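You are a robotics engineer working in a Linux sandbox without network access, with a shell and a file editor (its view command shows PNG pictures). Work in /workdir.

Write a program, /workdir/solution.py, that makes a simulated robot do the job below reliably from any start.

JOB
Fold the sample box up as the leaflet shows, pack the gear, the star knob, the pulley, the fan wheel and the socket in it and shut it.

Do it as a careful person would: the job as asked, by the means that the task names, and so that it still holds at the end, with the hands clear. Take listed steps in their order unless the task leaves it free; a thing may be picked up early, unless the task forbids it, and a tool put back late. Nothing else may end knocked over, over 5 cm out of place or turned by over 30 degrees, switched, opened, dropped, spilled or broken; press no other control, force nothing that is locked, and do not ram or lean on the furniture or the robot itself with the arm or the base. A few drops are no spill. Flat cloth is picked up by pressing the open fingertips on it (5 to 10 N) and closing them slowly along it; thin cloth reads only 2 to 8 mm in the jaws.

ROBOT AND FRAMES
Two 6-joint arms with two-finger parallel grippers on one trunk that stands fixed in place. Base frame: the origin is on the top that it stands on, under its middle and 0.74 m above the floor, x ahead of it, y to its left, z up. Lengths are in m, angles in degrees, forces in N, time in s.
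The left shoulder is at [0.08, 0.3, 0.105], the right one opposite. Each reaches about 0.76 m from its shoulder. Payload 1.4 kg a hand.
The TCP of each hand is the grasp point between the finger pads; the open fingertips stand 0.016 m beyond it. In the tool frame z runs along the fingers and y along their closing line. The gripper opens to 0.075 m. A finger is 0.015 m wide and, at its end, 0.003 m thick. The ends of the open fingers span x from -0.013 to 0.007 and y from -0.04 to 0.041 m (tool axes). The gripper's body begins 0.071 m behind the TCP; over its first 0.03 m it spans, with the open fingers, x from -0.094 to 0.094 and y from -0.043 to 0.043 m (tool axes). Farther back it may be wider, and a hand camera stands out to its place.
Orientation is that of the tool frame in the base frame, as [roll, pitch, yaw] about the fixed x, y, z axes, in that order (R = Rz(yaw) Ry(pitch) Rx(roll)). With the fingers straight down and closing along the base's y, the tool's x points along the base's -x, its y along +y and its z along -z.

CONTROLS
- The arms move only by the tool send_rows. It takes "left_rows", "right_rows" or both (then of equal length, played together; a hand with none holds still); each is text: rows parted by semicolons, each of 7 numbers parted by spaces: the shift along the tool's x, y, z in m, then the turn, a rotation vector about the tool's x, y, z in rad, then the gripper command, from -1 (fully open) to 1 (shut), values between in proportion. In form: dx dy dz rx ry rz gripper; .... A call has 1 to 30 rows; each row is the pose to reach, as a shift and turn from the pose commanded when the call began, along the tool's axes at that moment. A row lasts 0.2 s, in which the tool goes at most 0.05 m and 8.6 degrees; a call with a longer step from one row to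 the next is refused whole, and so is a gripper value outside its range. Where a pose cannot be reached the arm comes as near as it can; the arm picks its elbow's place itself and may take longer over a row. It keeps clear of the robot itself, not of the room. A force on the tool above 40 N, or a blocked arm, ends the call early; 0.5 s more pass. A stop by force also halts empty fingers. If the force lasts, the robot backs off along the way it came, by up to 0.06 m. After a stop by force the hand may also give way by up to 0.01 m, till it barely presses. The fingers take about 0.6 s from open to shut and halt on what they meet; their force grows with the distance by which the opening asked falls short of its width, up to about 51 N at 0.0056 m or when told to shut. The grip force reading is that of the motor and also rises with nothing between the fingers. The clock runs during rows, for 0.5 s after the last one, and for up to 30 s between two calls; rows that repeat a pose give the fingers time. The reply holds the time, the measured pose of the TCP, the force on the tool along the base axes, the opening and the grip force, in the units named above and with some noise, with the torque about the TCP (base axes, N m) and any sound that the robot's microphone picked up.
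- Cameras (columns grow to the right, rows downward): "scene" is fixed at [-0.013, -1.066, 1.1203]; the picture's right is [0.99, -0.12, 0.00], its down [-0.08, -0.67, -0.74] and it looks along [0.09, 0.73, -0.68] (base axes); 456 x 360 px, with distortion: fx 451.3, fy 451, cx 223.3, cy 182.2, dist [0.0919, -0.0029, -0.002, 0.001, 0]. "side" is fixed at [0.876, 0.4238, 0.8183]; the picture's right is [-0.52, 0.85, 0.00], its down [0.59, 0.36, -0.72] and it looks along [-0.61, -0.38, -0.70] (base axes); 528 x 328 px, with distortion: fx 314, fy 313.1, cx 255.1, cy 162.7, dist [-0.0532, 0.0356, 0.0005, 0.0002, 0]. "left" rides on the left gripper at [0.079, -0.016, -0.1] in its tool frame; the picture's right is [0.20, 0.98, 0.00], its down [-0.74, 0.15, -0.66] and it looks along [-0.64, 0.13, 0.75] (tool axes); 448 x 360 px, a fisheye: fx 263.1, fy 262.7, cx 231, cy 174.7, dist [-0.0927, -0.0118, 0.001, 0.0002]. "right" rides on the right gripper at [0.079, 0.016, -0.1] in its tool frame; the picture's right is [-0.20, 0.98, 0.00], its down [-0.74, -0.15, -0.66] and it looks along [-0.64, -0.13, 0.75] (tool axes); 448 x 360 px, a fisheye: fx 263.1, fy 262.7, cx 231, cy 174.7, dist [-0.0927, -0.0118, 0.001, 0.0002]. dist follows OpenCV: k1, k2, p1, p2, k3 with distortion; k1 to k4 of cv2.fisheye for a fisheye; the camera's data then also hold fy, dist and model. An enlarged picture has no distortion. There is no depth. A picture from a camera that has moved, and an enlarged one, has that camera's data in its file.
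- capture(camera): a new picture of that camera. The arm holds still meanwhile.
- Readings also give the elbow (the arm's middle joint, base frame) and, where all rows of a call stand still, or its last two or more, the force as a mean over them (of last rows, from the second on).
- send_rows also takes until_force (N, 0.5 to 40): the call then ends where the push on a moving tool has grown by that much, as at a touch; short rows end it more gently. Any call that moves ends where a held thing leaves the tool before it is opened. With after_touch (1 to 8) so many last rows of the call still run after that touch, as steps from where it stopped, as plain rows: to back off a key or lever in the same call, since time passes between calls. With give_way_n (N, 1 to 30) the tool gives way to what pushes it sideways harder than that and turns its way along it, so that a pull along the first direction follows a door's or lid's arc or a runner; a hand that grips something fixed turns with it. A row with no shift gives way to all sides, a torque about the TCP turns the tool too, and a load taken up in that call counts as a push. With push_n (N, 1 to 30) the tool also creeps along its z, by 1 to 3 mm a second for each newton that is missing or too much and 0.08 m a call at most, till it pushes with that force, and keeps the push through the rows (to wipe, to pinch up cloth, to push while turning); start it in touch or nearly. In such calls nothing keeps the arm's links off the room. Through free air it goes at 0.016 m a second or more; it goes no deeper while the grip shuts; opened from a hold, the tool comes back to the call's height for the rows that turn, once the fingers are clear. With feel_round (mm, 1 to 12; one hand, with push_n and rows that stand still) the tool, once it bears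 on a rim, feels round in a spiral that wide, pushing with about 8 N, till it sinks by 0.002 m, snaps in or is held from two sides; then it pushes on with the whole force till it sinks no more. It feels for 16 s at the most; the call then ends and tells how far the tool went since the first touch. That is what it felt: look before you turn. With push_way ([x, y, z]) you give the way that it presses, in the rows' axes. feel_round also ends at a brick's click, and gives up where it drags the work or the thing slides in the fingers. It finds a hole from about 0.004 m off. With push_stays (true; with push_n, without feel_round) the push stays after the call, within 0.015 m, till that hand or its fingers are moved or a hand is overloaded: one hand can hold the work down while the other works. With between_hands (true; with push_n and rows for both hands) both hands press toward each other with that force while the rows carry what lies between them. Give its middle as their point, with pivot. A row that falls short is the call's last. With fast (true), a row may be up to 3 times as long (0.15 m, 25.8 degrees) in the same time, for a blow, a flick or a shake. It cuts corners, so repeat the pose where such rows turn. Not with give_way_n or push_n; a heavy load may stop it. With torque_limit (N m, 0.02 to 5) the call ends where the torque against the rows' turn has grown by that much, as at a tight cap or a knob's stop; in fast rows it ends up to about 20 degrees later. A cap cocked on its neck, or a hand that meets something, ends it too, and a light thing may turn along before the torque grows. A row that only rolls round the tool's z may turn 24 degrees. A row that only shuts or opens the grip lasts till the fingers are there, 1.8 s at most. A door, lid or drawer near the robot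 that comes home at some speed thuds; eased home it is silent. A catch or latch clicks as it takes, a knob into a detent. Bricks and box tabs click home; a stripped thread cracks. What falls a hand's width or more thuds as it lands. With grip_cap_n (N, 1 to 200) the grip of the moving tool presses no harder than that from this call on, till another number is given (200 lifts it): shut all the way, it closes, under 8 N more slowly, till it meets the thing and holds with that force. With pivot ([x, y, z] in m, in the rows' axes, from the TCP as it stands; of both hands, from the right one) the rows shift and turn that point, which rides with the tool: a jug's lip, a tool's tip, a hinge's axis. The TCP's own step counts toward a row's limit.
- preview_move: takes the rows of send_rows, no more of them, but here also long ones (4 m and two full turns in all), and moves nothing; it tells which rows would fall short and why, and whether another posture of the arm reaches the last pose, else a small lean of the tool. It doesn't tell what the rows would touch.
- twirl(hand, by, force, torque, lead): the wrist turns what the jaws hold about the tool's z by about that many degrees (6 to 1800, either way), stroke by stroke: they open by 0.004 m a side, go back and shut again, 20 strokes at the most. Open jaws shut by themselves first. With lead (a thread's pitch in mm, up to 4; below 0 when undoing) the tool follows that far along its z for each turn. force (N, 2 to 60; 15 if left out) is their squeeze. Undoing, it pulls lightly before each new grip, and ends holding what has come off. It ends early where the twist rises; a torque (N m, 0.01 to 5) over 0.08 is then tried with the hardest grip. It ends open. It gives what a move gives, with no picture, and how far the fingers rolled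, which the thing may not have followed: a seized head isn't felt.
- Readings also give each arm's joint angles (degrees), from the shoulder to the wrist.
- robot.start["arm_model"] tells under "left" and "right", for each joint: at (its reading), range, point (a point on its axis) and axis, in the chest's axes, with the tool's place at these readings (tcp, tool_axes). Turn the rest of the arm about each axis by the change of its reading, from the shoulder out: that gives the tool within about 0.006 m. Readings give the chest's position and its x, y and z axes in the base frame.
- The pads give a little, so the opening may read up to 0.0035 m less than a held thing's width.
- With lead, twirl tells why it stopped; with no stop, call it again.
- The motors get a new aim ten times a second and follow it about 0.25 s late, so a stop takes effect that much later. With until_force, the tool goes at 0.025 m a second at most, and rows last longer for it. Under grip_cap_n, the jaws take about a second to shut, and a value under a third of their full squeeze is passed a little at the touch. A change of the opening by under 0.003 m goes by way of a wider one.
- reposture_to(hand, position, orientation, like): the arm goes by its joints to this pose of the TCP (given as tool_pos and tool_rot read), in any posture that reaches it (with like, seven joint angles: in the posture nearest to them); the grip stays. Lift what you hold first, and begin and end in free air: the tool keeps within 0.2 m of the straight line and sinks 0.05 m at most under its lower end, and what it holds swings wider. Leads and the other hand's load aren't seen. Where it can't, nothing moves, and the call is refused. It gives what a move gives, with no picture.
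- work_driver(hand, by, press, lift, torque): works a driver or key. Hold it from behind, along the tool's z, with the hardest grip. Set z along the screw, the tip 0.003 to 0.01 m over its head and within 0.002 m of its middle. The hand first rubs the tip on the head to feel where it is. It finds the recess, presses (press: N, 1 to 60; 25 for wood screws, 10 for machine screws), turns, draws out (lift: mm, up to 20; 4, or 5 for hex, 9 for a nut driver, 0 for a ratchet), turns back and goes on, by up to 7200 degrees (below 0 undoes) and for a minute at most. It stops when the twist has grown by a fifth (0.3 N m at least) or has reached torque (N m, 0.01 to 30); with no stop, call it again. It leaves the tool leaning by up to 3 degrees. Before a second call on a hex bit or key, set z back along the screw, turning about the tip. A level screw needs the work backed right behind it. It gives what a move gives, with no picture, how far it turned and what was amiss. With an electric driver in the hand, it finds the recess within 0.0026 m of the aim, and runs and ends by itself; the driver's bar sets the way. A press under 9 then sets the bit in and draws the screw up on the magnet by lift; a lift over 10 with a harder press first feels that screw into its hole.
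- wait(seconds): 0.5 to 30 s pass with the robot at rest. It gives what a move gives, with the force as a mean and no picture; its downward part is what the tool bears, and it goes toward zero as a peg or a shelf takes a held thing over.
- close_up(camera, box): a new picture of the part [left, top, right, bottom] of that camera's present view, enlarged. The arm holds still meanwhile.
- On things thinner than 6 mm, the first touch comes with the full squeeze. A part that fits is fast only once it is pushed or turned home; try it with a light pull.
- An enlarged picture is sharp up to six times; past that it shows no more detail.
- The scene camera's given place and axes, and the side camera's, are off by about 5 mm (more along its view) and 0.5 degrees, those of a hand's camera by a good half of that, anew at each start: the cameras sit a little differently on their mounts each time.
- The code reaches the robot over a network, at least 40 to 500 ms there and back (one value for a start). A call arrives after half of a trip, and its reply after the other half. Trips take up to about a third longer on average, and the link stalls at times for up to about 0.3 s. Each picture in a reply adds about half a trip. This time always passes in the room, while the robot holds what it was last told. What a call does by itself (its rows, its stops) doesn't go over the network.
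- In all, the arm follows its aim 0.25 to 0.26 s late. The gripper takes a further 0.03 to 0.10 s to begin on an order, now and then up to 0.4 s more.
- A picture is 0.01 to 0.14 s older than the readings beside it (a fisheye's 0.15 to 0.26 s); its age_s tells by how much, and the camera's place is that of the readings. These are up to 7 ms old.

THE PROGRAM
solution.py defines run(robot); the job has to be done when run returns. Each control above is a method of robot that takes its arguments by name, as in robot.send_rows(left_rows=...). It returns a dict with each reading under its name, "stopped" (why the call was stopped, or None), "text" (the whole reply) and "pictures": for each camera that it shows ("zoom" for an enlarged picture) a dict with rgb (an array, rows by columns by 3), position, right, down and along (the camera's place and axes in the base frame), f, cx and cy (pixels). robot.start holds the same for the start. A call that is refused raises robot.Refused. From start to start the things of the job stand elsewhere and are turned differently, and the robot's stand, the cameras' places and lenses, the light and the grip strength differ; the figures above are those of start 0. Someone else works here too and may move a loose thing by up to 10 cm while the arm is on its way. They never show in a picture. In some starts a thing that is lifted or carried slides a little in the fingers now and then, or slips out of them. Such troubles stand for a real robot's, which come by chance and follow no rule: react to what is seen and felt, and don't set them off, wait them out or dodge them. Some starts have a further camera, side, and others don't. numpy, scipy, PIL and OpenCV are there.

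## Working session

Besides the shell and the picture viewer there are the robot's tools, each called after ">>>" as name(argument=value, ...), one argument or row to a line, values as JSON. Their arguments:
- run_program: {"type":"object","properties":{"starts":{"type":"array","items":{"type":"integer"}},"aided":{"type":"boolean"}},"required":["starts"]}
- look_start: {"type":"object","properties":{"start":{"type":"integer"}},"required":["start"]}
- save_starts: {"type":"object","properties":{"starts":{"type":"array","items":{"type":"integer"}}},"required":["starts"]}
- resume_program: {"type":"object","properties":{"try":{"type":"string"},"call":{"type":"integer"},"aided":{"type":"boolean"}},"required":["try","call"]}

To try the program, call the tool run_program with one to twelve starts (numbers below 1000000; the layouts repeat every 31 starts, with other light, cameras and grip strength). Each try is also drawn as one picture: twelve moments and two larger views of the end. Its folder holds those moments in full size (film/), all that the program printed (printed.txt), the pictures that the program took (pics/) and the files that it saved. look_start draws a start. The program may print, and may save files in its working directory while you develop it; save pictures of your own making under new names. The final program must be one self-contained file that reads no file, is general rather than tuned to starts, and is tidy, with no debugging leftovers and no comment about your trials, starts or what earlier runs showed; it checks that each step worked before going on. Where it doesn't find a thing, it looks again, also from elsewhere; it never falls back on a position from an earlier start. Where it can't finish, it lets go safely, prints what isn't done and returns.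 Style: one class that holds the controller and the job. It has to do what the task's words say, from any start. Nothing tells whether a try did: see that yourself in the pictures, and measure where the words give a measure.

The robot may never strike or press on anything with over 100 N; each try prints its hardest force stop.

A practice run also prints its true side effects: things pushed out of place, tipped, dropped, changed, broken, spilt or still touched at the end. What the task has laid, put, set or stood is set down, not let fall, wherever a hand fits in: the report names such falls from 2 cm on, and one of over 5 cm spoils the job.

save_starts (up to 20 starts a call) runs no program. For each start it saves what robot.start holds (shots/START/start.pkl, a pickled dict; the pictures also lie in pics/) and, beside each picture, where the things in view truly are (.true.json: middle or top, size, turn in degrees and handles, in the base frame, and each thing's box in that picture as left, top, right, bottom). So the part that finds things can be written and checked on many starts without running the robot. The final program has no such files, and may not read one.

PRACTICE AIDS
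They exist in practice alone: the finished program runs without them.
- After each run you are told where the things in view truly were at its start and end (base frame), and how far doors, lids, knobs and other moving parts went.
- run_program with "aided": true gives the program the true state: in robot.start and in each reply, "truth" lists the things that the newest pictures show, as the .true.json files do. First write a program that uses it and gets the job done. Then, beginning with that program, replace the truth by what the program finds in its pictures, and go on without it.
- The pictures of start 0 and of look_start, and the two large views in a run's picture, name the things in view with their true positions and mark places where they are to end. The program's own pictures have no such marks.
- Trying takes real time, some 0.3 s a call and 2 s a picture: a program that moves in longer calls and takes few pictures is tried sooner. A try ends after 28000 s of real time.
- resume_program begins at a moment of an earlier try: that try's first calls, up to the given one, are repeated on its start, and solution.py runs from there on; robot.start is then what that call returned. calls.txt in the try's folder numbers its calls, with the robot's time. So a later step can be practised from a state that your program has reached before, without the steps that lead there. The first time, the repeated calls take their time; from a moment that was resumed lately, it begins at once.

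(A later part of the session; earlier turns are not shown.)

>>> run_program(
  starts=[23,30,0,13,7,20,21,22,24,25,27,29],
  aided=true,
)

```text
start 23: the program ran to its end; ended at 1247 s after 629 calls; force stops 1, the hardest at 40 N; side effects: gear was let fall 5 cm into its place; picture: runs/058_start23/film.png
truly, at the start (base frame, m): sample box middle [0.194, 0.099, 0.002], turned 73.0 degrees; gear middle [0.258, 0.496, 0.017], turned -179.0 degrees; sample box inside top [0.192, 0.1, 0.003], turned 73.0 degrees; star knob middle [0.178, 0.494, 0.017], turned -179.0 degrees; pulley middle [0.259, 0.418, 0.017], turned -179.0 degrees; fan wheel middle [0.179, 0.416, 0.017], turned -179.0 degrees; socket middle [0.261, 0.34, 0.017], turned -179.0 degrees; sample board middle [0.219, 0.423, 0.004], turned -179.0 degrees; sample box left front ear middle [0.259, -0.035, 0.002], turned to -0.0 degrees (shut 90.0, open 0.0); sample box right back ear middle [0.132, 0.233, 0.002], turned to 0.0 degrees (shut 90.0, open 0.0); sample box right lid wing middle [0.036, 0.252, 0.002], turned to 0.0 degrees (shut 90.0, open 0.0); sample box right side middle [0.226, 0.204, 0.002], turned to 0.0 degrees (shut 90.0, open 0.0); sample box inner wall middle [0.338, 0.055, 0.002], turned to 0.0 degrees (shut 90.0, open 0.0); sample box wall top middle [0.314, 0.062, 0.002], turned to -0.0 degrees (shut 90.0, open 0.0); sample box left side middle [0.162, -0.005, 0.002], turned to 0.0 degrees (shut 90.0, open 0.0); sample box front wall middle [0.289, 0.07, 0.002], turned to -0.0 degrees (shut 90.0, open 0.0)
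truly, at the end (base frame, m): sample box middle [0.283, -0.022, 0.002], turned 0.0 degrees; gear middle [0.236, 0.008, 0.012], turned -176.0 degrees; sample box inside top [0.283, -0.02, 0.003], turned 0.0 degrees; star knob middle [0.178, 0.494, 0.017], turned -179.0 degrees; pulley middle [0.259, 0.418, 0.017], turned -179.0 degrees; fan wheel middle [0.179, 0.416, 0.017], turned -179.0 degrees; socket middle [0.261, 0.34, 0.017], turned -179.0 degrees; sample box lid flap middle [0.285, 0.199, 0.131], turned to 73.9 degrees (shut 90.0, open 0.0); sample board middle [0.219, 0.423, 0.004], turned -179.0 degrees; sample box lid middle [0.285, 0.148, 0.071], turned to -1.0 degrees (shut 90.0, open 0.0); sample box right lid wing middle [0.364, 0.14, 0.087], turned to 98.7 degrees (shut 90.0, open 0.0); sample box left lid wing middle [0.204, 0.141, 0.087], turned to 95.1 degrees (shut 90.0, open 0.0); sample box back wall middle [0.284, 0.073, 0.015], turned to 37.3 degrees (shut 90.0, open 0.0); sample box right back ear middle [0.345, 0.05, 0.023], turned to 90.2 degrees (shut 90.0, open 0.0); sample box left back ear middle [0.223, 0.052, 0.024], turned to 88.9 degrees (shut 90.0, open 0.0); sample box right side middle [0.37, -0.023, 0.024], turned to 91.0 degrees (shut 90.0, open 0.0)
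truly, parts that move: sample box left front ear turns from 90 (shut) to 0 (open) degrees: -0 at the start, -26.4 to 109.1 on the way, 89.6 at the end; sample box right back ear turns from 90 (shut) to 0 (open) degrees: 0 at the start, -22.3 to 159.4 on the way, 90.2 at the end; sample box right lid wing turns from 90 (shut) to 0 (open) degrees: 0 at the start, 0 to 169.5 on the way, 98.7 at the end; sample box right side turns from 90 (shut) to 0 (open) degrees: 0 at the start, 0 to 144 on the way, 91 at the end; sample box inner wall turns from 90 (shut) to 0 (open) degrees: 0 at the start, 0 to 105.4 on the way, 84.8 at the end; sample box wall top turns from 90 (shut) to 0 (open) degrees: -0 at the start, -0 to 102.9 on the way, 94.3 at the end; sample box left side turns from 90 (shut) to 0 (open) degrees: 0 at the start, 0 to 145.5 on the way, 90.6 at the end; sample box front wall turns from 90 (shut) to 0 (open) degrees: -0 at the start, -0 to 91.8 on the way, 89.4 at the end
TROUBLE could not pack the gear after fold the lid flap

start 30: the program ran to its end; ended at 1016 s after 663 calls; force stops 0; side effects: none; picture: runs/058_start30/film.png
truly, at the start (base frame, m): sample box middle [0.267, -0.172, 0.002], turned 92.0 degrees; gear middle [0.34, 0.168, 0.017], turned 101.0 degrees; sample box inside top [0.265, -0.172, 0.003], turned 92.0 degrees; star knob middle [0.324, 0.247, 0.017], turned 101.0 degrees; pulley middle [0.263, 0.153, 0.017], turned 101.0 degrees; fan wheel middle [0.247, 0.231, 0.017], turned 101.0 degrees; socket middle [0.187, 0.137, 0.017], turned 101.0 degrees; sample box left front ear middle [0.372, -0.277, 0.002], turned to -0.0 degrees (shut 90.0, open 0.0); sample box left side middle [0.27,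 -0.281, 0.002], turned to 0.0 degrees (shut 90.0, open 0.0); sample box wall top middle [0.392, -0.167, 0.002], turned to -0.0 degrees (shut 90.0, open 0.0); sample box inner wall middle [0.417, -0.167, 0.002], turned to 0.0 degrees (shut 90.0, open 0.0); sample box front wall middle [0.366, -0.168, 0.002], turned to -0.0 degrees (shut 90.0, open 0.0); sample board middle [0.261, 0.193, 0.004], turned 101.0 degrees; sample box left back ear middle [0.172, -0.284, 0.002], turned to 0.0 degrees (shut 90.0, open 0.0); sample box right front ear middle [0.365, -0.059, 0.002], turned to -0.0 degrees (shut 90.0, open 0.0); sample box back wall middle [0.167, -0.175, 0.002], turned to -0.0 degrees (shut 90.0, open 0.0)
truly, at the end (base frame, m): sample box middle [0.308, -0.036, 0.002], turned 180.0 degrees; gear middle [0.355, -0.067, 0.012], turned 102.0 degrees; sample box inside top [0.308, -0.038, 0.003], turned 180.0 degrees; star knob middle [0.264, -0.068, 0.012], turned 107.0 degrees; pulley middle [0.352, -0.006, 0.012], turned 107.0 degrees; fan wheel middle [0.259, -0.011, 0.012], turned 105.0 degrees; socket middle [0.313, -0.037, 0.012], turned 89.0 degrees; sample board middle [0.261, 0.193, 0.004], turned 101.0 degrees; box leaflet middle [-0.062, -0.594, 0.133], turned 106.0 degrees; sample box wall top middle [0.308, 0.038, 0.047], turned to 91.1 degrees (shut 90.0, open 0.0); sample box front wall middle [0.308, 0.041, 0.024], turned to 89.4 degrees (shut 90.0, open 0.0); sample box left front ear middle [0.366, 0.037, 0.023], turned to 89.6 degrees (shut 90.0, open 0.0); sample box inner wall middle [0.308, 0.034, 0.024], turned to 88.0 degrees (shut 90.0, open 0.0); sample box lid flap middle [0.308, 0.029, 0.025], turned to 85.6 degrees (shut 90.0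, open 0.0); sample box right front ear middle [0.25, 0.038, 0.024], turned to 89.6 degrees (shut 90.0, open 0.0); sample box lid middle [0.308, -0.043, 0.045], turned to 93.9 degrees (shut 90.0, open 0.0)
truly, parts that move: sample box left front ear turns from 90 (shut) to 0 (open) degrees: -0 at the start, -15.6 to 144.9 on the way, 89.6 at the end; sample box left side turns from 90 (shut) to 0 (open) degrees: 0 at the start, 0 to 141.7 on the way, 91.1 at the end; sample box wall top turns from 90 (shut) to 0 (open) degrees: -0 at the start, -0 to 102.9 on the way, 91.1 at the end; sample box inner wall turns from 90 (shut) to 0 (open) degrees: 0 at the start, 0 to 108.6 on the way, 88 at the end; sample box front wall turns from 90 (shut) to 0 (open) degrees: -0 at the start, -0 to 91.1 on the way, 89.4 at the end; sample box left back ear turns from 90 (shut) to 0 (open) degrees: 0 at the start, -15.5 to 154.5 on the way, 89.4 at the end; sample box right front ear turns from 90 (shut) to 0 (open) degrees: -0 at the start, -26 to 142.2 on the way, 89.6 at the end; sample box back wall turns from 90 (shut) to 0 (open) degrees: -0 at the start, -0.7 to 91 on the way, 87.3 at the end
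DONE after shut the lid

start 0: the program ran to its end; ended at 1003 s after 902 calls; force stops 0; side effects: none; picture: runs/058_start0/film.png
truly, at the start (base frame, m): sample box middle [0.187, -0.006, 0.002], turned 45.0 degrees; gear middle [0.409, 0.382, 0.017], turned -132.0 degrees; sample box inside top [0.186, -0.004, 0.003], turned 45.0 degrees; star knob middle [0.355, 0.323, 0.017], turned -132.0 degrees; pulley middle [0.466, 0.33, 0.017], turned -132.0 degrees; fan wheel middle [0.413, 0.27, 0.017], turned -132.0 degrees; socket middle [0.524, 0.278, 0.017], turned -132.0 degrees; sample board middle [0.435, 0.304, 0.004], turned -132.0 degrees; sample box inner wall middle [0.293, -0.113, 0.002], turned to 0.0 degrees (shut 90.0, open 0.0); sample box wall top middle [0.275, -0.095, 0.002], turned to -0.0 degrees (shut 90.0, open 0.0); sample box right back ear middle [0.196, 0.141, 0.002], turned to 0.0 degrees (shut 90.0, open 0.0); sample box right side middle [0.265, 0.071, 0.002], turned to 0.0 degrees (shut 90.0, open 0.0); sample box left front ear middle [0.181, -0.155, 0.002], turned to -0.0 degrees (shut 90.0, open 0.0); sample box front wall middle [0.257, -0.076, 0.002], turned to -0.0 degrees (shut 90.0, open 0.0); sample box right lid wing middle [0.12, 0.204, 0.002], turned to 0.0 degrees (shut 90.0, open 0.0); sample box right front ear middle [0.336, -0.002, 0.002], turned to -0.0 degrees (shut 90.0, open 0.0)
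truly, at the end (base frame, m): sample box middle [0.466, -0.288, -0.673], turned 49.0 degrees; gear middle [0.409, 0.382, 0.017], turned -132.0 degrees; sample box inside top [0.468, -0.289, -0.674], turned 49.0 degrees; star knob middle [0.355, 0.323, 0.017], turned -132.0 degrees; pulley middle [0.466, 0.33, 0.017], turned -132.0 degrees; fan wheel middle [0.413, 0.27, 0.017], turned -132.0 degrees; socket middle [0.524, 0.278, 0.017], turned -132.0 degrees; sample board middle [0.435, 0.304, 0.004], turned -132.0 degrees
truly, parts that move: sample box inner wall turns from 90 (shut) to 0 (open) degrees: 0 at the start, 0 to 110.5 on the way, 90.5 at the end; sample box wall top turns from 90 (shut) to 0 (open) degrees: -0 at the start, -0 to 100.8 on the way, 88.6 at the end; sample box right back ear turns from 90 (shut) to 0 (open) degrees: 0 at the start, -20.6 to 152.1 on the way, 87.4 at the end; sample box right side turns from 90 (shut) to 0 (open) degrees: 0 at the start, 0 to 143.4 on the way, 91.3 at the end; sample box left front ear turns from 90 (shut) to 0 (open) degrees: -0 at the start, -16.2 to 145.2 on the way, 89.6 at the end; sample box front wall turns from 90 (shut) to 0 (open) degrees: -0 at the start, -0 to 91.1 on the way, 89.4 at the end; sample box right lid wing turns from 90 (shut) to 0 (open) degrees: 0 at the start, 0 to 161 on the way, 93.1 at the end; sample box right front ear turns from 90 (shut) to 0 (open) degrees: -0 at the start, -20.7 to 141.6 on the way, 89.6 at the end
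TROUBLE could not pack the gear after fold the lid flap

start 13: the program ran to its end; ended at 1151 s after 929 calls; force stops 0; side effects: none; picture: runs/058_start13/film.png
truly, at the start (base frame, m): sample box middle [0.231, 0.062, 0.002], turned 43.0 degrees; gear middle [0.478, 0.371, 0.017], turned -117.0 degrees; sample box inside top [0.23, 0.064, 0.003], turned 43.0 degrees; star knob middle [0.442, 0.299, 0.017], turned -117.0 degrees; pulley middle [0.548, 0.335, 0.017], turned -117.0 degrees; fan wheel middle [0.511, 0.264, 0.017], turned -117.0 degrees; socket middle [0.617, 0.299, 0.017], turned -117.0 degrees; sample board middle [0.524, 0.302, 0.004], turned -117.0 degrees; sample box right back ear middle [0.243, 0.209, 0.002], turned to 0.0 degrees (shut 90.0, open 0.0); sample box right side middle [0.311, 0.137, 0.002], turned to 0.0 degrees (shut 90.0, open 0.0); sample box right lid wing middle [0.169, 0.273, 0.002], turned to 0.0 degrees (shut 90.0, open 0.0); sample box right front ear middle [0.381, 0.063, 0.002], turned to -0.0 degrees (shut 90.0, open 0.0); sample box inner wall middle [0.335, -0.047, 0.002], turned to 0.0 degrees (shut 90.0, open 0.0); sample box left front ear middle [0.222, -0.086, 0.002], turned to -0.0 degrees (shut 90.0, open 0.0); sample box wall top middle [0.317, -0.029, 0.002], turned to -0.0 degrees (shut 90.0, open 0.0); sample box back wall middle [0.163, 0.135, 0.002], turned to -0.0 degrees (shut 90.0, open 0.0)
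truly, at the end (base frame, m): sample box middle [0.57, -0.153, -0.671], turned 49.0 degrees; gear middle [0.478, 0.371, 0.017], turned -117.0 degrees; sample box inside top [0.572, -0.154, -0.672], turned 49.0 degrees; star knob middle [0.442, 0.299, 0.017], turned -117.0 degrees; pulley middle [0.548, 0.335, 0.017], turned -117.0 degrees; fan wheel middle [0.511, 0.264, 0.017], turned -117.0 degrees; socket middle [0.617, 0.299, 0.017], turned -117.0 degrees; sample board middle [0.524, 0.302, 0.004], turned -117.0 degrees
truly, parts that move: sample box right back ear turns from 90 (shut) to 0 (open) degrees: 0 at the start, -15.8 to 154.5 on the way, 87.1 at the end; sample box right side turns from 90 (shut) to 0 (open) degrees: 0 at the start, 0 to 141.7 on the way, 89.5 at the end; sample box right lid wing turns from 90 (shut) to 0 (open) degrees: 0 at the start, 0 to 167.2 on the way, 95 at the end; sample box right front ear turns from 90 (shut) to 0 (open) degrees: -0 at the start, -15.9 to 144.2 on the way, 89.6 at the end; sample box inner wall turns from 90 (shut) to 0 (open) degrees: 0 at the start, 0 to 106.4 on the way, 93.3 at the end; sample box left front ear turns from 90 (shut) to 0 (open) degrees: -0 at the start, -16.7 to 137.2 on the way, 89.6 at the end; sample box wall top turns from 90 (shut) to 0 (open) degrees: -0 at the start, -0 to 98.1 on the way, 85.8 at the end; sample box back wall turns from 90 (shut) to 0 (open) degrees: -0 at the start, -0.5 to 90.5 on the way, 38.8 at the end
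TROUBLE could not pack the gear after fold the lid flap

start 7: the program ran to its end; ended at 129 s after 50 calls; force stops 1, the hardest at 40 N; side effects: none; picture: runs/058_start7/film.png
truly, at the start (base frame, m): sample box middle [0.188, 0.028, 0.002], turned 40.0 degrees; gear middle [0.453, 0.29, 0.017], turned -140.0 degrees; sample box inside top [0.187, 0.029, 0.003], turned 40.0 degrees; star knob middle [0.391, 0.239, 0.017], turned -140.0 degrees; pulley middle [0.503, 0.23, 0.017], turned -140.0 degrees; fan wheel middle [0.441, 0.179, 0.017], turned -140.0 degrees; socket middle [0.553, 0.17, 0.017], turned -140.0 degrees; sample board middle [0.468, 0.209, 0.004], turned -140.0 degrees; sample box right back ear middle [0.207, 0.173, 0.002], turned to 0.0 degrees (shut 90.0, open 0.0); sample box right side middle [0.271, 0.098, 0.002], turned to 0.0 degrees (shut 90.0, open 0.0); sample box inner wall middle [0.285, -0.087, 0.002], turned to 0.0 degrees (shut 90.0, open 0.0); sample box right lid wing middle [0.137, 0.242, 0.002], turned to 0.0 degrees (shut 90.0, open 0.0); sample box wall top middle [0.269, -0.068, 0.002], turned to -0.0 degrees (shut 90.0, open 0.0); sample box right front ear middle [0.337, 0.02, 0.002], turned to -0.0 degrees (shut 90.0, open 0.0); sample box left front ear middle [0.17, -0.12, 0.002], turned to -0.0 degrees (shut 90.0, open 0.0); sample box front wall middle [0.252, -0.048, 0.002], turned to -0.0 degrees (shut 90.0, open 0.0)
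truly, at the end (base frame, m): sample box middle [0.188, 0.028, 0.002], turned 40.0 degrees; gear middle [0.453, 0.29, 0.017], turned -140.0 degrees; sample box inside top [0.187, 0.029, 0.003], turned 40.0 degrees; star knob middle [0.391, 0.239, 0.017], turned -140.0 degrees; pulley middle [0.503, 0.23, 0.017], turned -140.0 degrees; fan wheel middle [0.441, 0.179, 0.017], turned -140.0 degrees; socket middle [0.553, 0.17, 0.017], turned -140.0 degrees; sample box right back ear middle [0.207, 0.173, 0.002], turned to 0.0 degrees (shut 90.0, open 0.0); sample box right lid wing middle [0.137, 0.242, 0.002], turned to 0.0 degrees (shut 90.0, open 0.0); sample box back wall middle [0.124, 0.104, 0.002], turned to -0.0 degrees (shut 90.0, open 0.0); sample box right side middle [0.271, 0.098, 0.002], turned to 0.0 degrees (shut 90.0, open 0.0); sample box lid middle [0.063, 0.175, 0.002], turned to 0.0 degrees (shut 90.0, open 0.0); sample board middle [0.468, 0.209, 0.004], turned -140.0 degrees; sample box lid flap middle [0.005, 0.244, 0.002], turned to 0.0 degrees (shut 90.0, open 0.0); sample box left back ear middle [0.041, 0.033, 0.002], turned to 0.0 degrees (shut 90.0, open 0.0); sample box right front ear middle [0.337, 0.02, 0.002], turned to -0.0 degrees (shut 90.0, open 0.0)
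truly, parts that move: sample box right back ear turns from 90 (shut) to 0 (open) degrees: 0 at the start, 0 to 0 on the way, 0 at the end; sample box right side turns from 90 (shut) to 0 (open) degrees: 0 at the start, 0 to 0 on the way, 0 at the end; sample box inner wall turns from 90 (shut) to 0 (open) degrees: 0 at the start, 0 to 0 on the way, 0 at the end; sample box right lid wing turns from 90 (shut) to 0 (open) degrees: 0 at the start, 0 to 0 on the way, 0 at the end; sample box wall top turns from 90 (shut) to 0 (open) degrees: -0 at the start, -0 to -0 on the way, -0 at the end; sample box right front ear turns from 90 (shut) to 0 (open) degrees: -0 at the start, -0 to -0 on the way, -0 at the end; sample box left front ear turns from 90 (shut) to 0 (open) degrees: -0 at the start, -0 to -0 on the way, -0 at the end; sample box front wall turns from 90 (shut) to 0 (open) degrees: -0 at the start, -0 to -0 on the way, -0 at the end
TROUBLE the left arm was stopped: out of reach after None

start 20: the program ran to its end; ended at 924 s after 594 calls; force stops 0; side effects: none; picture: runs/058_start20/film.png
truly, at the start (base frame, m): sample box middle [0.233, 0.062, 0.002], turned 57.0 degrees; gear middle [0.514, 0.391, 0.017], turned -147.0 degrees; sample box inside top [0.232, 0.063, 0.003], turned 57.0 degrees; star knob middle [0.447, 0.347, 0.017], turned -147.0 degrees; pulley middle [0.557, 0.326, 0.017], turned -147.0 degrees; fan wheel middle [0.49, 0.282, 0.017], turned -147.0 degrees; socket middle [0.6, 0.261, 0.017], turned -147.0 degrees; sample board middle [0.52, 0.309, 0.004], turned -147.0 degrees; sample box right side middle [0.293, 0.153, 0.002], turned to 0.0 degrees (shut 90.0, open 0.0); sample box right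 front ear middle [0.378, 0.098, 0.002], turned to -0.0 degrees (shut 90.0, open 0.0); sample box right back ear middle [0.21, 0.207, 0.002], turned to 0.0 degrees (shut 90.0, open 0.0); sample box left front ear middle [0.259, -0.085, 0.002], turned to -0.0 degrees (shut 90.0, open 0.0); sample box right lid wing middle [0.123, 0.252, 0.002], turned to 0.0 degrees (shut 90.0, open 0.0); sample box inner wall middle [0.36, -0.02, 0.002], turned to 0.0 degrees (shut 90.0, open 0.0); sample box wall top middle [0.338, -0.006, 0.002], turned to -0.0 degrees (shut 90.0, open 0.0); sample box front wall middle [0.316, 0.008, 0.002], turned to -0.0 degrees (shut 90.0, open 0.0)
truly, at the end (base frame, m): sample box middle [0.308, -0.02, 0.002], turned 1.0 degrees; gear middle [0.263, 0.015, 0.012], turned -131.0 degrees; star knob middle [0.355, 0.015, 0.012], turned -150.0 degrees; pulley middle [0.263, -0.048, 0.012], turned -150.0 degrees; fan wheel middle [0.357, -0.047, 0.012], turned -142.0 degrees; socket middle [0.305, -0.016, 0.012], turned -165.0 degrees; sample board middle [0.52, 0.309, 0.004], turned -147.0 degrees; sample box back wall middle [0.307, 0.058, 0.024], turned to 87.2 degrees (shut 90.0, open 0.0); sample box right back ear middle [0.369, 0.054, 0.024], turned to 89.3 degrees (shut 90.0, open 0.0); sample box left back ear middle [0.246, 0.053, 0.024], turned to 89.3 degrees (shut 90.0, open 0.0); sample box lid middle [0.308, -0.012, 0.046], turned to 93.3 degrees (shut 90.0, open 0.0); sample box right lid wing middle [0.388, -0.014, 0.029], turned to 95.3 degrees (shut 90.0, open 0.0); sample box right side middle [0.395, -0.019, 0.024], turned to 89.2 degrees (shut 90.0, open 0.0); sample box left lid wing middle [0.226, -0.016, 0.029], turned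 to 91.8 degrees (shut 90.0, open 0.0); sample box left side middle [0.221, -0.02, 0.024], turned to 89.2 degrees (shut 90.0, open 0.0)
truly, parts that move: sample box right side turns from 90 (shut) to 0 (open) degrees: 0 at the start, 0 to 140.7 on the way, 89.2 at the end; sample box right front ear turns from 90 (shut) to 0 (open) degrees: -0 at the start, -13 to 144.3 on the way, 89.6 at the end; sample box right back ear turns from 90 (shut) to 0 (open) degrees: 0 at the start, -13 to 154 on the way, 89.3 at the end; sample box left front ear turns from 90 (shut) to 0 (open) degrees: -0 at the start, -16.4 to 135.6 on the way, 89.6 at the end; sample box right lid wing turns from 90 (shut) to 0 (open) degrees: 0 at the start, 0 to 164.2 on the way, 95.3 at the end; sample box inner wall turns from 90 (shut) to 0 (open) degrees: 0 at the start, 0 to 106.7 on the way, 89.2 at the end; sample box wall top turns from 90 (shut) to 0 (open) degrees: -0 at the start, -0 to 100.7 on the way, 89.9 at the end; sample box front wall turns from 90 (shut) to 0 (open) degrees: -0 at the start, -0 to 92.3 on the way, 89.3 at the end
DONE after shut the lid

start 21: the program ran to its end; ended at 928 s after 624 calls; force stops 0; side effects: none; picture: runs/058_start21/film.png
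truly, at the start (base frame, m): sample box middle [0.252, 0.058, 0.002], turned 45.0 degrees; gear middle [0.509, 0.184, 0.017], turned 45.0 degrees; sample box inside top [0.25, 0.06, 0.003], turned 45.0 degrees; star knob middle [0.566, 0.24, 0.017], turned 45.0 degrees; pulley middle [0.454, 0.239, 0.017], turned 45.0 degrees; fan wheel middle [0.51, 0.296, 0.017], turned 45.0 degrees; socket middle [0.399, 0.294, 0.017], turned 45.0 degrees; sample board middle [0.486, 0.263, 0.004], turned 45.0 degrees; sample box right back ear middle [0.258, 0.205, 0.002], turned to 0.0 degrees (shut 90.0, open 0.0); sample box right side middle [0.328, 0.136, 0.002], turned to 0.0 degrees (shut 90.0, open 0.0); sample box right lid wing middle [0.182, 0.267, 0.002], turned to 0.0 degrees (shut 90.0, open 0.0); sample box right front ear middle [0.401, 0.064, 0.002], turned to -0.0 degrees (shut 90.0, open 0.0); sample box inner wall middle [0.359, -0.048, 0.002], turned to 0.0 degrees (shut 90.0, open 0.0); sample box left front ear middle [0.247, -0.091, 0.002], turned to -0.0 degrees (shut 90.0, open 0.0); sample box wall top middle [0.341, -0.03, 0.002], turned to -0.0 degrees (shut 90.0, open 0.0); sample box back wall middle [0.181, 0.128, 0.002], turned to -0.0 degrees (shut 90.0, open 0.0)
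truly, at the end (base frame, m): sample box middle [0.303, -0.06, 0.002], turned -1.0 degrees; gear middle [0.258, -0.025, 0.012], turned 95.0 degrees; sample box inside top [0.303, -0.059, 0.003], turned -1.0 degrees; star knob middle [0.352, -0.025, 0.012], turned 49.0 degrees; pulley middle [0.258, -0.085, 0.012], turned -4.0 degrees; fan wheel middle [0.352, -0.089, 0.012], turned 34.0 degrees; socket middle [0.309, -0.019, 0.012], turned 16.0 degrees; sample box lid flap middle [0.307, 0.199, 0.072], turned to 68.5 degrees (shut 90.0, open 0.0); sample board middle [0.486, 0.263, 0.004], turned 45.0 degrees; sample box lid middle [0.306, 0.128, 0.034], turned to -2.1 degrees (shut 90.0, open 0.0); sample box right lid wing middle [0.388, 0.125, 0.052], turned to 90.3 degrees (shut 90.0, open 0.0); sample box left lid wing middle [0.225, 0.128, 0.052], turned to 93.2 degrees (shut 90.0, open 0.0); sample box back wall middle [0.305, 0.038, 0.008], turned to 17.7 degrees (shut 90.0, open 0.0); sample box right back ear middle [0.365, 0.012, 0.024], turned to 89.1 degrees (shut 90.0, open 0.0); sample box left back ear middle [0.243, 0.015, 0.024], turned to 87.3 degrees (shut 90.0, open 0.0); sample box left front ear middle [0.243, -0.133, 0.024], turned to 89.6 degrees (shut 90.0, open 0.0)
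truly, parts that move: sample box right back ear turns from 90 (shut) to 0 (open) degrees: 0 at the start, -25.7 to 158.3 on the way, 89.1 at the end; sample box right side turns from 90 (shut) to 0 (open) degrees: 0 at the start, 0 to 145.3 on the way, 89.5 at the end; sample box right lid wing turns from 90 (shut) to 0 (open) degrees: 0 at the start, 0 to 161.1 on the way, 90.3 at the end; sample box right front ear turns from 90 (shut) to 0 (open) degrees: -0 at the start, -25.7 to 146.1 on the way, 89.6 at the end; sample box inner wall turns from 90 (shut) to 0 (open) degrees: 0 at the start, 0 to 109.5 on the way, 90.1 at the end; sample box left front ear turns from 90 (shut) to 0 (open) degrees: -0 at the start, -23.3 to 139.9 on the way, 89.6 at the end; sample box wall top turns from 90 (shut) to 0 (open) degrees: -0 at the start, -0 to 98.8 on the way, 89 at the end; sample box back wall turns from 90 (shut) to 0 (open) degrees: -0 at the start, -0.4 to 90.5 on the way, 17.7 at the end
DONE after shut the lid

start 22: the program ran to its end; ended at 1036 s after 618 calls; force stops 0; side effects: none; picture: runs/058_start22/film.png
truly, at the start (base frame, m): sample box middle [0.248, 0.058, 0.002], turned 24.0 degrees; gear middle [0.548, 0.373, 0.017], turned 134.0 degrees; sample box inside top [0.248, 0.06, 0.003], turned 24.0 degrees; star knob middle [0.492, 0.43, 0.017], turned 134.0 degrees; pulley middle [0.492, 0.318, 0.017], turned 134.0 degrees; fan wheel middle [0.436, 0.375, 0.017], turned 134.0 degrees; socket middle [0.436, 0.264, 0.017], turned 134.0 degrees; sample box lid flap middle [0.132, 0.316, 0.002], turned to 0.0 degrees (shut 90.0, open 0.0); sample box inner wall middle [0.31, -0.079, 0.002], turned to 0.0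 degrees (shut 90.0, open 0.0); sample box wall top middle [0.3, -0.056, 0.002], turned to -0.0 degrees (shut 90.0, open 0.0); sample box right lid wing middle [0.258, 0.278, 0.002], turned to 0.0 degrees (shut 90.0, open 0.0); sample box front wall middle [0.289, -0.032, 0.002], turned to -0.0 degrees (shut 90.0, open 0.0); sample box lid middle [0.169, 0.234, 0.002], turned to 0.0 degrees (shut 90.0, open 0.0); sample box left front ear middle [0.191, -0.079, 0.002], turned to -0.0 degrees (shut 90.0, open 0.0); sample box right front ear middle [0.389, 0.01, 0.002], turned to -0.0 degrees (shut 90.0, open 0.0); sample box left lid wing middle [0.077, 0.196, 0.002], turned to 0.0 degrees (shut 90.0, open 0.0)
truly, at the end (base frame, m): sample box middle [0.309, -0.027, 0.002], turned 0.0 degrees; gear middle [0.264, 0.007, 0.012], turned 135.0 degrees; sample box inside top [0.309, -0.026, 0.003], turned 0.0 degrees; star knob middle [0.352, 0.005, 0.012], turned 143.0 degrees; pulley middle [0.263, -0.053, 0.012], turned 101.0 degrees; fan wheel middle [0.356, -0.056, 0.012], turned 133.0 degrees; socket middle [0.309, -0.024, 0.012], turned 180.0 degrees; sample board middle [0.468, 0.351, 0.004], turned 134.0 degrees; sample box back wall middle [0.31, 0.05, 0.024], turned to 87.3 degrees (shut 90.0, open 0.0); sample box right back ear middle [0.371, 0.046, 0.024], turned to 89.4 degrees (shut 90.0, open 0.0); sample box left back ear middle [0.248, 0.046, 0.024], turned to 89.4 degrees (shut 90.0, open 0.0); sample box lid middle [0.309, -0.02, 0.045], turned to 94.2 degrees (shut 90.0, open 0.0); sample box right lid wing middle [0.388, -0.023, 0.028], turned to 100.3 degrees (shut 90.0, open 0.0); sample box left lid wing middle [0.228, -0.022, 0.027], turned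 to 94.3 degrees (shut 90.0, open 0.0); sample box right side middle [0.396, -0.028, 0.024], turned to 89.6 degrees (shut 90.0, open 0.0); sample box left side middle [0.222, -0.027, 0.024], turned to 89.5 degrees (shut 90.0, open 0.0)
truly, parts that move: sample box lid flap turns from 90 (shut) to 0 (open) degrees: 0 at the start, 0 to 98.9 on the way, 85.4 at the end; sample box inner wall turns from 90 (shut) to 0 (open) degrees: 0 at the start, 0 to 108.9 on the way, 87.5 at the end; sample box wall top turns from 90 (shut) to 0 (open) degrees: -0 at the start, -0 to 103.5 on the way, 91.6 at the end; sample box right lid wing turns from 90 (shut) to 0 (open) degrees: 0 at the start, 0 to 172 on the way, 100.3 at the end; sample box front wall turns from 90 (shut) to 0 (open) degrees: -0 at the start, -0.1 to 91.3 on the way, 89.4 at the end; sample box lid turns from 90 (shut) to 0 (open) degrees: 0 at the start, -0.2 to 94.2 on the way, 94.2 at the end; sample box left front ear turns from 90 (shut) to 0 (open) degrees: -0 at the start, -24.3 to 139.4 on the way, 89.6 at the end; sample box right front ear turns from 90 (shut) to 0 (open) degrees: -0 at the start, -17.3 to 146.3 on the way, 89.6 at the end
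DONE after shut the lid

start 24: the program ran to its end; ended at 1085 s after 643 calls; force stops 1, the hardest at 40 N; side effects: none; picture: runs/058_start24/film.png
truly, at the start (base frame, m): sample box middle [0.215, 0.021, 0.002], turned 75.0 degrees; gear middle [0.401, 0.226, 0.017], turned 45.0 degrees; sample box inside top [0.214, 0.022, 0.003], turned 75.0 degrees; star knob middle [0.457, 0.283, 0.017], turned 45.0 degrees; pulley middle [0.345, 0.281, 0.017], turned 45.0 degrees; fan wheel middle [0.402, 0.338, 0.017], turned 45.0 degrees; socket middle [0.29, 0.336, 0.017], turned 45.0 degrees; sample board middle [0.378, 0.305, 0.004], turned 45.0 degrees; sample box right front ear middle [0.341, 0.101, 0.002], turned to -0.0 degrees (shut 90.0, open 0.0); sample box left front ear middle [0.286, -0.11, 0.002], turned to -0.0 degrees (shut 90.0, open 0.0); sample box right side middle [0.243, 0.127, 0.002], turned to 0.0 degrees (shut 90.0, open 0.0); sample box inner wall middle [0.361, -0.017, 0.002], turned to 0.0 degrees (shut 90.0, open 0.0); sample box right back ear middle [0.147, 0.151, 0.002], turned to 0.0 degrees (shut 90.0, open 0.0); sample box wall top middle [0.336, -0.01, 0.002], turned to -0.0 degrees (shut 90.0, open 0.0); sample box left side middle [0.188, -0.084, 0.002], turned to 0.0 degrees (shut 90.0, open 0.0); sample box front wall middle [0.311, -0.004, 0.002], turned to -0.0 degrees (shut 90.0, open 0.0)
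truly, at the end (base frame, m): sample box middle [0.309, -0.021, 0.002], turned 1.0 degrees; gear middle [0.26, 0.01, 0.012], turned -26.0 degrees; sample box inside top [0.309, -0.019, 0.003], turned 1.0 degrees; star knob middle [0.356, 0.012, 0.012], turned 10.0 degrees; pulley middle [0.26, -0.054, 0.012], turned -31.0 degrees; fan wheel middle [0.359, -0.05, 0.012], turned 1.0 degrees; socket middle [0.312, -0.02, 0.012], turned 1.0 degrees; sample board middle [0.378, 0.305, 0.004], turned 45.0 degrees; sample box back wall middle [0.307, 0.057, 0.024], turned to 87.3 degrees (shut 90.0, open 0.0); sample box right back ear middle [0.369, 0.054, 0.024], turned to 89.4 degrees (shut 90.0, open 0.0); sample box left back ear middle [0.246, 0.052, 0.024], turned to 89.4 degrees (shut 90.0, open 0.0); sample box lid middle [0.308, -0.014, 0.045], turned to 93.7 degrees (shut 90.0, open 0.0); sample box right lid wing middle [0.39, -0.015, 0.028], turned to 92.7 degrees (shut 90.0, open 0.0); sample box right side middle [0.395, -0.019, 0.024], turned to 89.3 degrees (shut 90.0, open 0.0); sample box left lid wing middle [0.228, -0.018, 0.028], turned to 94.5 degrees (shut 90.0, open 0.0); sample box left side middle [0.222, -0.022, 0.024], turned to 89.9 degrees (shut 90.0, open 0.0)
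truly, parts that move: sample box right front ear turns from 90 (shut) to 0 (open) degrees: -0 at the start, -17.9 to 145.2 on the way, 89.6 at the end; sample box left front ear turns from 90 (shut) to 0 (open) degrees: -0 at the start, -26.8 to 142 on the way, 89.6 at the end; sample box right side turns from 90 (shut) to 0 (open) degrees: 0 at the start, 0 to 142.4 on the way, 89.3 at the end; sample box inner wall turns from 90 (shut) to 0 (open) degrees: 0 at the start, -0.1 to 107.7 on the way, 88.6 at the end; sample box right back ear turns from 90 (shut) to 0 (open) degrees: 0 at the start, -17.9 to 151.1 on the way, 89.4 at the end; sample box wall top turns from 90 (shut) to 0 (open) degrees: -0 at the start, -0.5 to 105.2 on the way, 90.5 at the end; sample box left side turns from 90 (shut) to 0 (open) degrees: 0 at the start, 0 to 145.6 on the way, 89.9 at the end; sample box front wall turns from 90 (shut) to 0 (open) degrees: -0 at the start, -0.1 to 91.2 on the way, 89.3 at the end
DONE after shut the lid

start 25: the program ran to its end; ended at 918 s after 640 calls; force stops 0; side effects: none; picture: runs/058_start25/film.png
truly, at the start (base frame, m): sample box middle [0.265, 0.107, 0.002], turned 40.0 degrees; gear middle [0.478, 0.186, 0.017], turned 40.0 degrees; sample box inside top [0.264, 0.108, 0.003], turned 40.0 degrees; star knob middle [0.539, 0.238, 0.017], turned 40.0 degrees; pulley middle [0.428, 0.246, 0.017], turned 40.0 degrees; fan wheel middle [0.489, 0.297, 0.017], turned 40.0 degrees; socket middle [0.377, 0.305, 0.017], turned 40.0 degrees; sample board middle [0.462, 0.267, 0.004], turned 40.0 degrees; sample box right back ear middle [0.285, 0.253, 0.002], turned to 0.0 degrees (shut 90.0, open 0.0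); sample box right side middle [0.349, 0.177, 0.002], turned to 0.0 degrees (shut 90.0, open 0.0); sample box right lid wing middle [0.215, 0.321, 0.002], turned to 0.0 degrees (shut 90.0, open 0.0); sample box right front ear middle [0.414, 0.099, 0.002], turned to -0.0 degrees (shut 90.0, open 0.0); sample box back wall middle [0.201, 0.183, 0.002], turned to -0.0 degrees (shut 90.0, open 0.0); sample box lid middle [0.141, 0.255, 0.002], turned to 0.0 degrees (shut 90.0, open 0.0); sample box front wall middle [0.329, 0.031, 0.002], turned to -0.0 degrees (shut 90.0, open 0.0); sample box wall top middle [0.346, 0.011, 0.002], turned to -0.0 degrees (shut 90.0, open 0.0)
truly, at the end (base frame, m): sample box middle [0.311, -0.046, 0.002], turned -1.0 degrees; gear middle [0.269, -0.011, 0.012], turned -4.0 degrees; sample box inside top [0.311, -0.044, 0.003], turned -1.0 degrees; star knob middle [0.358, -0.014, 0.012], turned 30.0 degrees; pulley middle [0.265, -0.074, 0.012], turned -9.0 degrees; fan wheel middle [0.357, -0.078, 0.012], turned 47.0 degrees; socket middle [0.312, -0.017, 0.012], turned -2.0 degrees; sample board middle [0.462, 0.267, 0.004], turned 40.0 degrees; sample box back wall middle [0.312, 0.032, 0.024], turned to 87.2 degrees (shut 90.0, open 0.0); sample box right back ear middle [0.373, 0.027, 0.024], turned to 89.4 degrees (shut 90.0, open 0.0); sample box left back ear middle [0.251, 0.029, 0.024], turned to 89.3 degrees (shut 90.0, open 0.0); sample box lid middle [0.311, -0.039, 0.046], turned to 93.2 degrees (shut 90.0, open 0.0); sample box left front ear middle [0.251, -0.118, 0.024], turned to 89.6 degrees (shut 90.0, open 0.0); sample box wall top middle [0.31, -0.119, 0.047], turned to 90.7 degrees (shut 90.0, open 0.0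); sample box front wall middle [0.31, -0.123, 0.024], turned to 89.3 degrees (shut 90.0, open 0.0); sample box right lid wing middle [0.391, -0.043, 0.029], turned to 95.7 degrees (shut 90.0, open 0.0)
truly, parts that move: sample box right back ear turns from 90 (shut) to 0 (open) degrees: 0 at the start, -13.7 to 157.7 on the way, 89.4 at the end; sample box right side turns from 90 (shut) to 0 (open) degrees: 0 at the start, 0 to 141 on the way, 90.2 at the end; sample box right lid wing turns from 90 (shut) to 0 (open) degrees: 0 at the start, 0 to 170 on the way, 95.7 at the end; sample box right front ear turns from 90 (shut) to 0 (open) degrees: -0 at the start, -13.7 to 145.2 on the way, 89.6 at the end; sample box back wall turns from 90 (shut) to 0 (open) degrees: -0 at the start, -0.4 to 90.7 on the way, 87.2 at the end; sample box lid turns from 90 (shut) to 0 (open) degrees: 0 at the start, -2 to 93.2 on the way, 93.2 at the end; sample box front wall turns from 90 (shut) to 0 (open) degrees: -0 at the start, -0 to 91.9 on the way, 89.3 at the end; sample box wall top turns from 90 (shut) to 0 (open) degrees: -0 at the start, -0 to 100 on the way, 90.7 at the end
DONE after shut the lid

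start 27: the program ran to its end; ended at 1117 s after 681 calls; force stops 0; side effects: none; picture: runs/058_start27/film.png
truly, at the start (base frame, m): sample box middle [0.213, 0.012, 0.002], turned 50.0 degrees; gear middle [0.501, 0.287, 0.017], turned 131.0 degrees; sample box inside top [0.212, 0.013, 0.003], turned 50.0 degrees; star knob middle [0.449, 0.347, 0.017], turned 131.0 degrees; pulley middle [0.443, 0.235, 0.017], turned 131.0 degrees; fan wheel middle [0.39, 0.296, 0.017], turned 131.0 degrees; socket middle [0.384, 0.184, 0.017], turned 131.0 degrees; sample board middle [0.421, 0.269, 0.004], turned 131.0 degrees; sample box inner wall middle [0.328, -0.086, 0.002], turned to 0.0 degrees (shut 90.0, open 0.0); sample box right side middle [0.284, 0.095, 0.002], turned to 0.0 degrees (shut 90.0, open 0.0); sample box right back ear middle [0.208, 0.158, 0.002], turned to 0.0 degrees (shut 90.0, open 0.0); sample box left front ear middle [0.221, -0.137, 0.002], turned to -0.0 degrees (shut 90.0, open 0.0); sample box wall top middle [0.309, -0.069, 0.002], turned to -0.0 degrees (shut 90.0, open 0.0); sample box front wall middle [0.289, -0.053, 0.002], turned to -0.0 degrees (shut 90.0, open 0.0); sample box right front ear middle [0.361, 0.029, 0.002], turned to -0.0 degrees (shut 90.0, open 0.0); sample box right lid wing middle [0.127, 0.214, 0.002], turned to 0.0 degrees (shut 90.0, open 0.0)
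truly, at the end (base frame, m): sample box middle [0.307, -0.018, 0.002], turned 0.0 degrees; gear middle [0.262, 0.016, 0.012], turned 11.0 degrees; sample box inside top [0.307, -0.016, 0.003], turned 0.0 degrees; star knob middle [0.353, 0.017, 0.012], turned 100.0 degrees; pulley middle [0.259, -0.049, 0.012], turned 91.0 degrees; fan wheel middle [0.354, -0.047, 0.012], turned 100.0 degrees; socket middle [0.307, -0.015, 0.012], turned 119.0 degrees; sample board middle [0.415, 0.264, 0.004], turned 130.0 degrees; sample box back wall middle [0.306, 0.06, 0.024], turned to 87.2 degrees (shut 90.0, open 0.0); sample box right back ear middle [0.368, 0.056, 0.024], turned to 89.3 degrees (shut 90.0, open 0.0); sample box left back ear middle [0.245, 0.055, 0.024], turned to 89.4 degrees (shut 90.0, open 0.0); sample box lid middle [0.307, -0.011, 0.046], turned to 93.4 degrees (shut 90.0, open 0.0); sample box right lid wing middle [0.389, -0.013, 0.028], turned to 90.0 degrees (shut 90.0, open 0.0); sample box right side middle [0.394, -0.017, 0.024], turned to 89.3 degrees (shut 90.0, open 0.0); sample box left lid wing middle [0.226, -0.014, 0.029], turned to 94.3 degrees (shut 90.0, open 0.0); sample box left side middle [0.22, -0.018, 0.024], turned to 89.7 degrees (shut 90.0, open 0.0)
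truly, parts that move: sample box inner wall turns from 90 (shut) to 0 (open) degrees: 0 at the start, 0 to 108.4 on the way, 89.6 at the end; sample box right side turns from 90 (shut) to 0 (open) degrees: 0 at the start, 0 to 140.9 on the way, 89.3 at the end; sample box right back ear turns from 90 (shut) to 0 (open) degrees: 0 at the start, -13.6 to 154.9 on the way, 89.3 at the end; sample box left front ear turns from 90 (shut) to 0 (open) degrees: -0 at the start, -26.7 to 139.9 on the way, 89.6 at the end; sample box wall top turns from 90 (shut) to 0 (open) degrees: -0 at the start, -0 to 100.7 on the way, 89.5 at the end; sample box front wall turns from 90 (shut) to 0 (open) degrees: -0 at the start, -0.1 to 91.3 on the way, 89.3 at the end; sample box right front ear turns from 90 (shut) to 0 (open) degrees: -0 at the start, -13.6 to 146.4 on the way, 89.6 at the end; sample box right lid wing turns from 90 (shut) to 0 (open) degrees: 0 at the start, -0.1 to 157.7 on the way, 90 at the end
DONE after shut the lid

start 29: the program ran to its end; ended at 1097 s after 689 calls; force stops 1, the hardest at 45 N; side effects: none; picture: runs/058_start29/film.png
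truly, at the start (base frame, m): sample box middle [0.189, -0.005, 0.002], turned 51.0 degrees; gear middle [0.451, 0.28, 0.017], turned -147.0 degrees; sample box inside top [0.188, -0.004, 0.003], turned 51.0 degrees; star knob middle [0.384, 0.237, 0.017], turned -147.0 degrees; pulley middle [0.494, 0.215, 0.017], turned -147.0 degrees; fan wheel middle [0.426, 0.171, 0.017], turned -147.0 degrees; socket middle [0.536, 0.149, 0.017], turned -147.0 degrees; sample board middle [0.457, 0.198, 0.004], turned -147.0 degrees; sample box inner wall middle [0.306, -0.1, 0.002], turned to 0.0 degrees (shut 90.0, open 0.0); sample box wall top middle [0.286, -0.084, 0.002], turned to -0.0 degrees (shut 90.0, open 0.0); sample box left front ear middle [0.2, -0.154, 0.002], turned to -0.0 degrees (shut 90.0, open 0.0); sample box right side middle [0.258, 0.079, 0.002], turned to 0.0 degrees (shut 90.0, open 0.0); sample box right back ear middle [0.181, 0.141, 0.002], turned to 0.0 degrees (shut 90.0, open 0.0); sample box front wall middle [0.266, -0.068, 0.002], turned to -0.0 degrees (shut 90.0, open 0.0); sample box right front ear middle [0.337, 0.015, 0.002], turned to -0.0 degrees (shut 90.0, open 0.0); sample box right lid wing middle [0.099, 0.195, 0.002], turned to 0.0 degrees (shut 90.0, open 0.0)
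truly, at the end (base frame, m): sample box middle [0.31, -0.022, 0.002], turned 2.0 degrees; gear middle [0.267, 0.011, 0.012], turned 173.0 degrees; sample box inside top [0.31, -0.02, 0.003], turned 2.0 degrees; star knob middle [0.351, 0.014, 0.012], turned 178.0 degrees; pulley middle [0.265, -0.054, 0.012], turned 177.0 degrees; fan wheel middle [0.357, -0.052, 0.012], turned 165.0 degrees; socket middle [0.307, -0.018, 0.012], turned 168.0 degrees; sample board middle [0.457, 0.198, 0.004], turned -147.0 degrees; sample box back wall middle [0.307, 0.056, 0.024], turned to 87.2 degrees (shut 90.0, open 0.0); sample box right back ear middle [0.368, 0.054, 0.024], turned to 89.3 degrees (shut 90.0, open 0.0); sample box left back ear middle [0.246, 0.049, 0.024], turned to 89.4 degrees (shut 90.0, open 0.0); sample box lid middle [0.31, -0.015, 0.047], turned to 92.6 degrees (shut 90.0, open 0.0); sample box right lid wing middle [0.39, -0.015, 0.03], turned to 97.3 degrees (shut 90.0, open 0.0); sample box right side middle [0.397, -0.019, 0.024], turned to 89.5 degrees (shut 90.0, open 0.0); sample box left lid wing middle [0.228, -0.021, 0.03], turned to 91.5 degrees (shut 90.0, open 0.0); sample box left side middle [0.223, -0.025, 0.024], turned to 89.7 degrees (shut 90.0, open 0.0)
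truly, parts that move: sample box inner wall turns from 90 (shut) to 0 (open) degrees: 0 at the start, 0 to 110 on the way, 89.8 at the end; sample box wall top turns from 90 (shut) to 0 (open) degrees: -0 at the start, -0 to 98.7 on the way, 89.3 at the end; sample box left front ear turns from 90 (shut) to 0 (open) degrees: -0 at the start, -19 to 136.1 on the way, 89.6 at the end; sample box right side turns from 90 (shut) to 0 (open) degrees: 0 at the start, 0 to 142.7 on the way, 89.5 at the end; sample box right back ear turns from 90 (shut) to 0 (open) degrees: 0 at the start, -18.6 to 158.2 on the way, 89.3 at the end; sample box front wall turns from 90 (shut) to 0 (open) degrees: -0 at the start, -0 to 90.5 on the way, 89.3 at the end; sample box right front ear turns from 90 (shut) to 0 (open) degrees: -0 at the start, -18.7 to 146.4 on the way, 89.6 at the end; sample box right lid wing turns from 90 (shut) to 0 (open) degrees: 0 at the start, 0 to 169.4 on the way, 97.3 at the end
DONE after shut the lid
```

```bash
cd /workdir; for n in 0 13; do echo "=== $n"; grep -A32 "MARK.*fold the lid flap" runs/058_start$n/dev.txt | cut -c1-190; done; echo === 7; cut -c1-250 runs/058_start7/dev.txt
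```

```text
=== 0
== MARK 465 fold the lid flap t=703 cpu=56
465 station [310 -25] 0 does 5 merit 1.00 
  plan  m0.85: l ('left side', 0, 1, -15) 
  >> 468 heard: thud
477 look moved [-113 -213] 4 T=163 f=0 | err box [127 205] -3.8 f+36 share 0.05 cpu 0.7
486 look moved [-113 -213] 4  | err box [127 205] -3.8 f+36 share 0.04 cpu 0.8
Looking again: the box is not seen as it should be.
498 look moved [-113 -213] 4  | err box [127 205] -3.8 f+36 share 0.02 cpu 0.7
Looking again: the box is not seen as it should be.
510 look moved [-113 -213] 4  | err box [127 205] -3.8 f+36 share 0.02 cpu 0.9
Looking again: the box is not seen as it should be.
522 look moved [-113 -213] 4  | err box [127 205] -3.8 f+36 share 0.02 cpu 0.7
Trying again to pack the gear: the box is not seen as it should be.
523 station [310 -25] 0 does 5 merit 1.00 
  plan  m0.90: l ('right side', 0, -1, 15) 
532 look moved [-113 -213] 4  | err box [127 205] -3.8 f+36 share 0.00 cpu 0.6
540 look moved [-113 -213] 4  | err box [127 205] -3.8 f+36 share 0.00 cpu 0.6
Looking again: the box is not seen as it should be.
552 look moved [-113 -213] 4  | err box [127 205] -3.8 f+36 share 0.01 cpu 0.7
Looking again: the box is not seen as it should be.
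564 look moved [-113 -213] 4  | err box [127 205] -3.8 f+36 share 0.00 cpu 0.5
Looking again: the box is not seen as it should be.
576 look moved [-113 -213] 4  | err box [127 205] -3.8 f+36 share 0.00 cpu 0.5
Trying again to pack the gear: the box is not seen as it should be.
577 station [310 -25] 0 does 5 merit 1.00 
  plan  m1.03: l ('right side', 0, -1, 15) 
586 look moved [-113 -213] 4  | err box [127 205] -3.8 f+36 share 0.00 cpu 0.4
594 look moved [-113 -213] 4  | err box [127 205] -3.8 f+36 share 0.00 cpu 0.5
Looking again: the box is not seen as it should be.
606 look moved [-113 -213] 4  | err box [127 205] -3.8 f+36 share 0.01 cpu 0.7
Looking again: the box is not seen as it should be.
618 look moved [-113 -213] 4  | err box [127 205] -3.8 f+36 share 0.04 cpu 0.6
Looking again: the box is not seen as it should be.
=== 13
== MARK 473 fold the lid flap t=780 cpu=50
473 station [310 -25] 0 does 5 merit 1.00 
  plan  m0.85: l ('right side', 0, -1, 15) 
  >> 476 heard: thud
485 look moved [60 -185] 4 T=161 f=0 | err box [-47 188] -4.0 f+37 share 0.02 cpu 0.6
494 look moved [60 -185] 4  | err box [-47 188] -4.0 f+37 share 0.02 cpu 0.7
Looking again: the box is not seen as it should be.
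507 look moved [60 -185] 4  | err box [-47 188] -4.0 f+37 share 0.04 cpu 0.7
Looking again: the box is not seen as it should be.
520 look moved [60 -185] 4  | err box [-47 188] -4.0 f+37 share 0.04 cpu 0.7
Looking again: the box is not seen as it should be.
533 look moved [60 -185] 4  | err box [-47 188] -4.0 f+37 share 0.05 cpu 0.7
Trying again to pack the gear: the box is not seen as it should be.
534 station [310 -25] 0 does 5 merit 1.00 
  plan  m0.95: r ('left side', 0, -1, 15) 
544 look moved [60 -185] 4  | err box [-47 188] -4.0 f+37 share 0.00 cpu 0.6
553 look moved [60 -185] 4  | err box [-47 188] -4.0 f+37 share 0.00 cpu 0.6
Looking again: the box is not seen as it should be.
565 look moved [60 -185] 4  | err box [-47 188] -4.0 f+37 share 0.01 cpu 0.6
Looking again: the box is not seen as it should be.
577 look moved [60 -185] 4  | err box [-47 188] -4.0 f+37 share 0.04 cpu 0.6
Looking again: the box is not seen as it should be.
589 look moved [60 -185] 4  | err box [-47 188] -4.0 f+37 share 0.04 cpu 0.6
Trying again to pack the gear: the box is not seen as it should be.
590 station [310 -25] 0 does 5 merit 1.00 
  plan  m0.96: l ('right side', 0, -1, 15) 
599 look moved [60 -185] 4  | err box [-47 188] -4.0 f+37 share 0.00 cpu 0.7
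607 look moved [60 -185] 4  | err box [-47 188] -4.0 f+37 share 0.00 cpu 0.7
Looking again: the box is not seen as it should be.
620 look moved [60 -185] 4  | err box [-47 188] -4.0 f+37 share 0.04 cpu 0.8
Looking again: the box is not seen as it should be.
632 look moved [60 -185] 4  | err box [-47 188] -4.0 f+37 share 0.01 cpu 0.9
Looking again: the box is not seen as it should be.
=== 7
  >> 12 left hand out of reach, approached as far as the arm can: row 5 (row 5: the arm would meet the robot's body; short by 0.029 m and 7.0 degrees)
Looking again: the left arm was stopped: out of reach.
  >> 23 left hand out of reach, approached as far as the arm can: row 17 (row 17: the arm would meet the other arm; short by 0.012 m and 6.0 degrees)
Looking again: the left arm was stopped: out of reach.
24 RESYNC 10.7258517375697 3.1307967744733696 
  >> 25 stopped in row 8 (left hand): the force on the tool passed its limit at 40 N (the readings are from after the stop) (hand on the other arm); the commanded pose 
  >> 37 left hand out of reach, approached as far as the arm can: row 17 (row 17: the arm would meet the other arm; short by 0.005 m and 2.0 degrees)
Looking again: the left arm was stopped: out of reach.
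38 RESYNC 11.508043116414218 3.2199326732894202 
40 RESYNC 9.06079725791756 3.0443909217242555 
  >> 50 left hand out of reach, approached as far as the arm can: row 12 (row 12: the arm would meet the other arm; short by 0.008 m and 4.0 degrees)
TROUBLE the left arm was stopped: out of reach
end n 50 t 129 real 428 cpu 11
```

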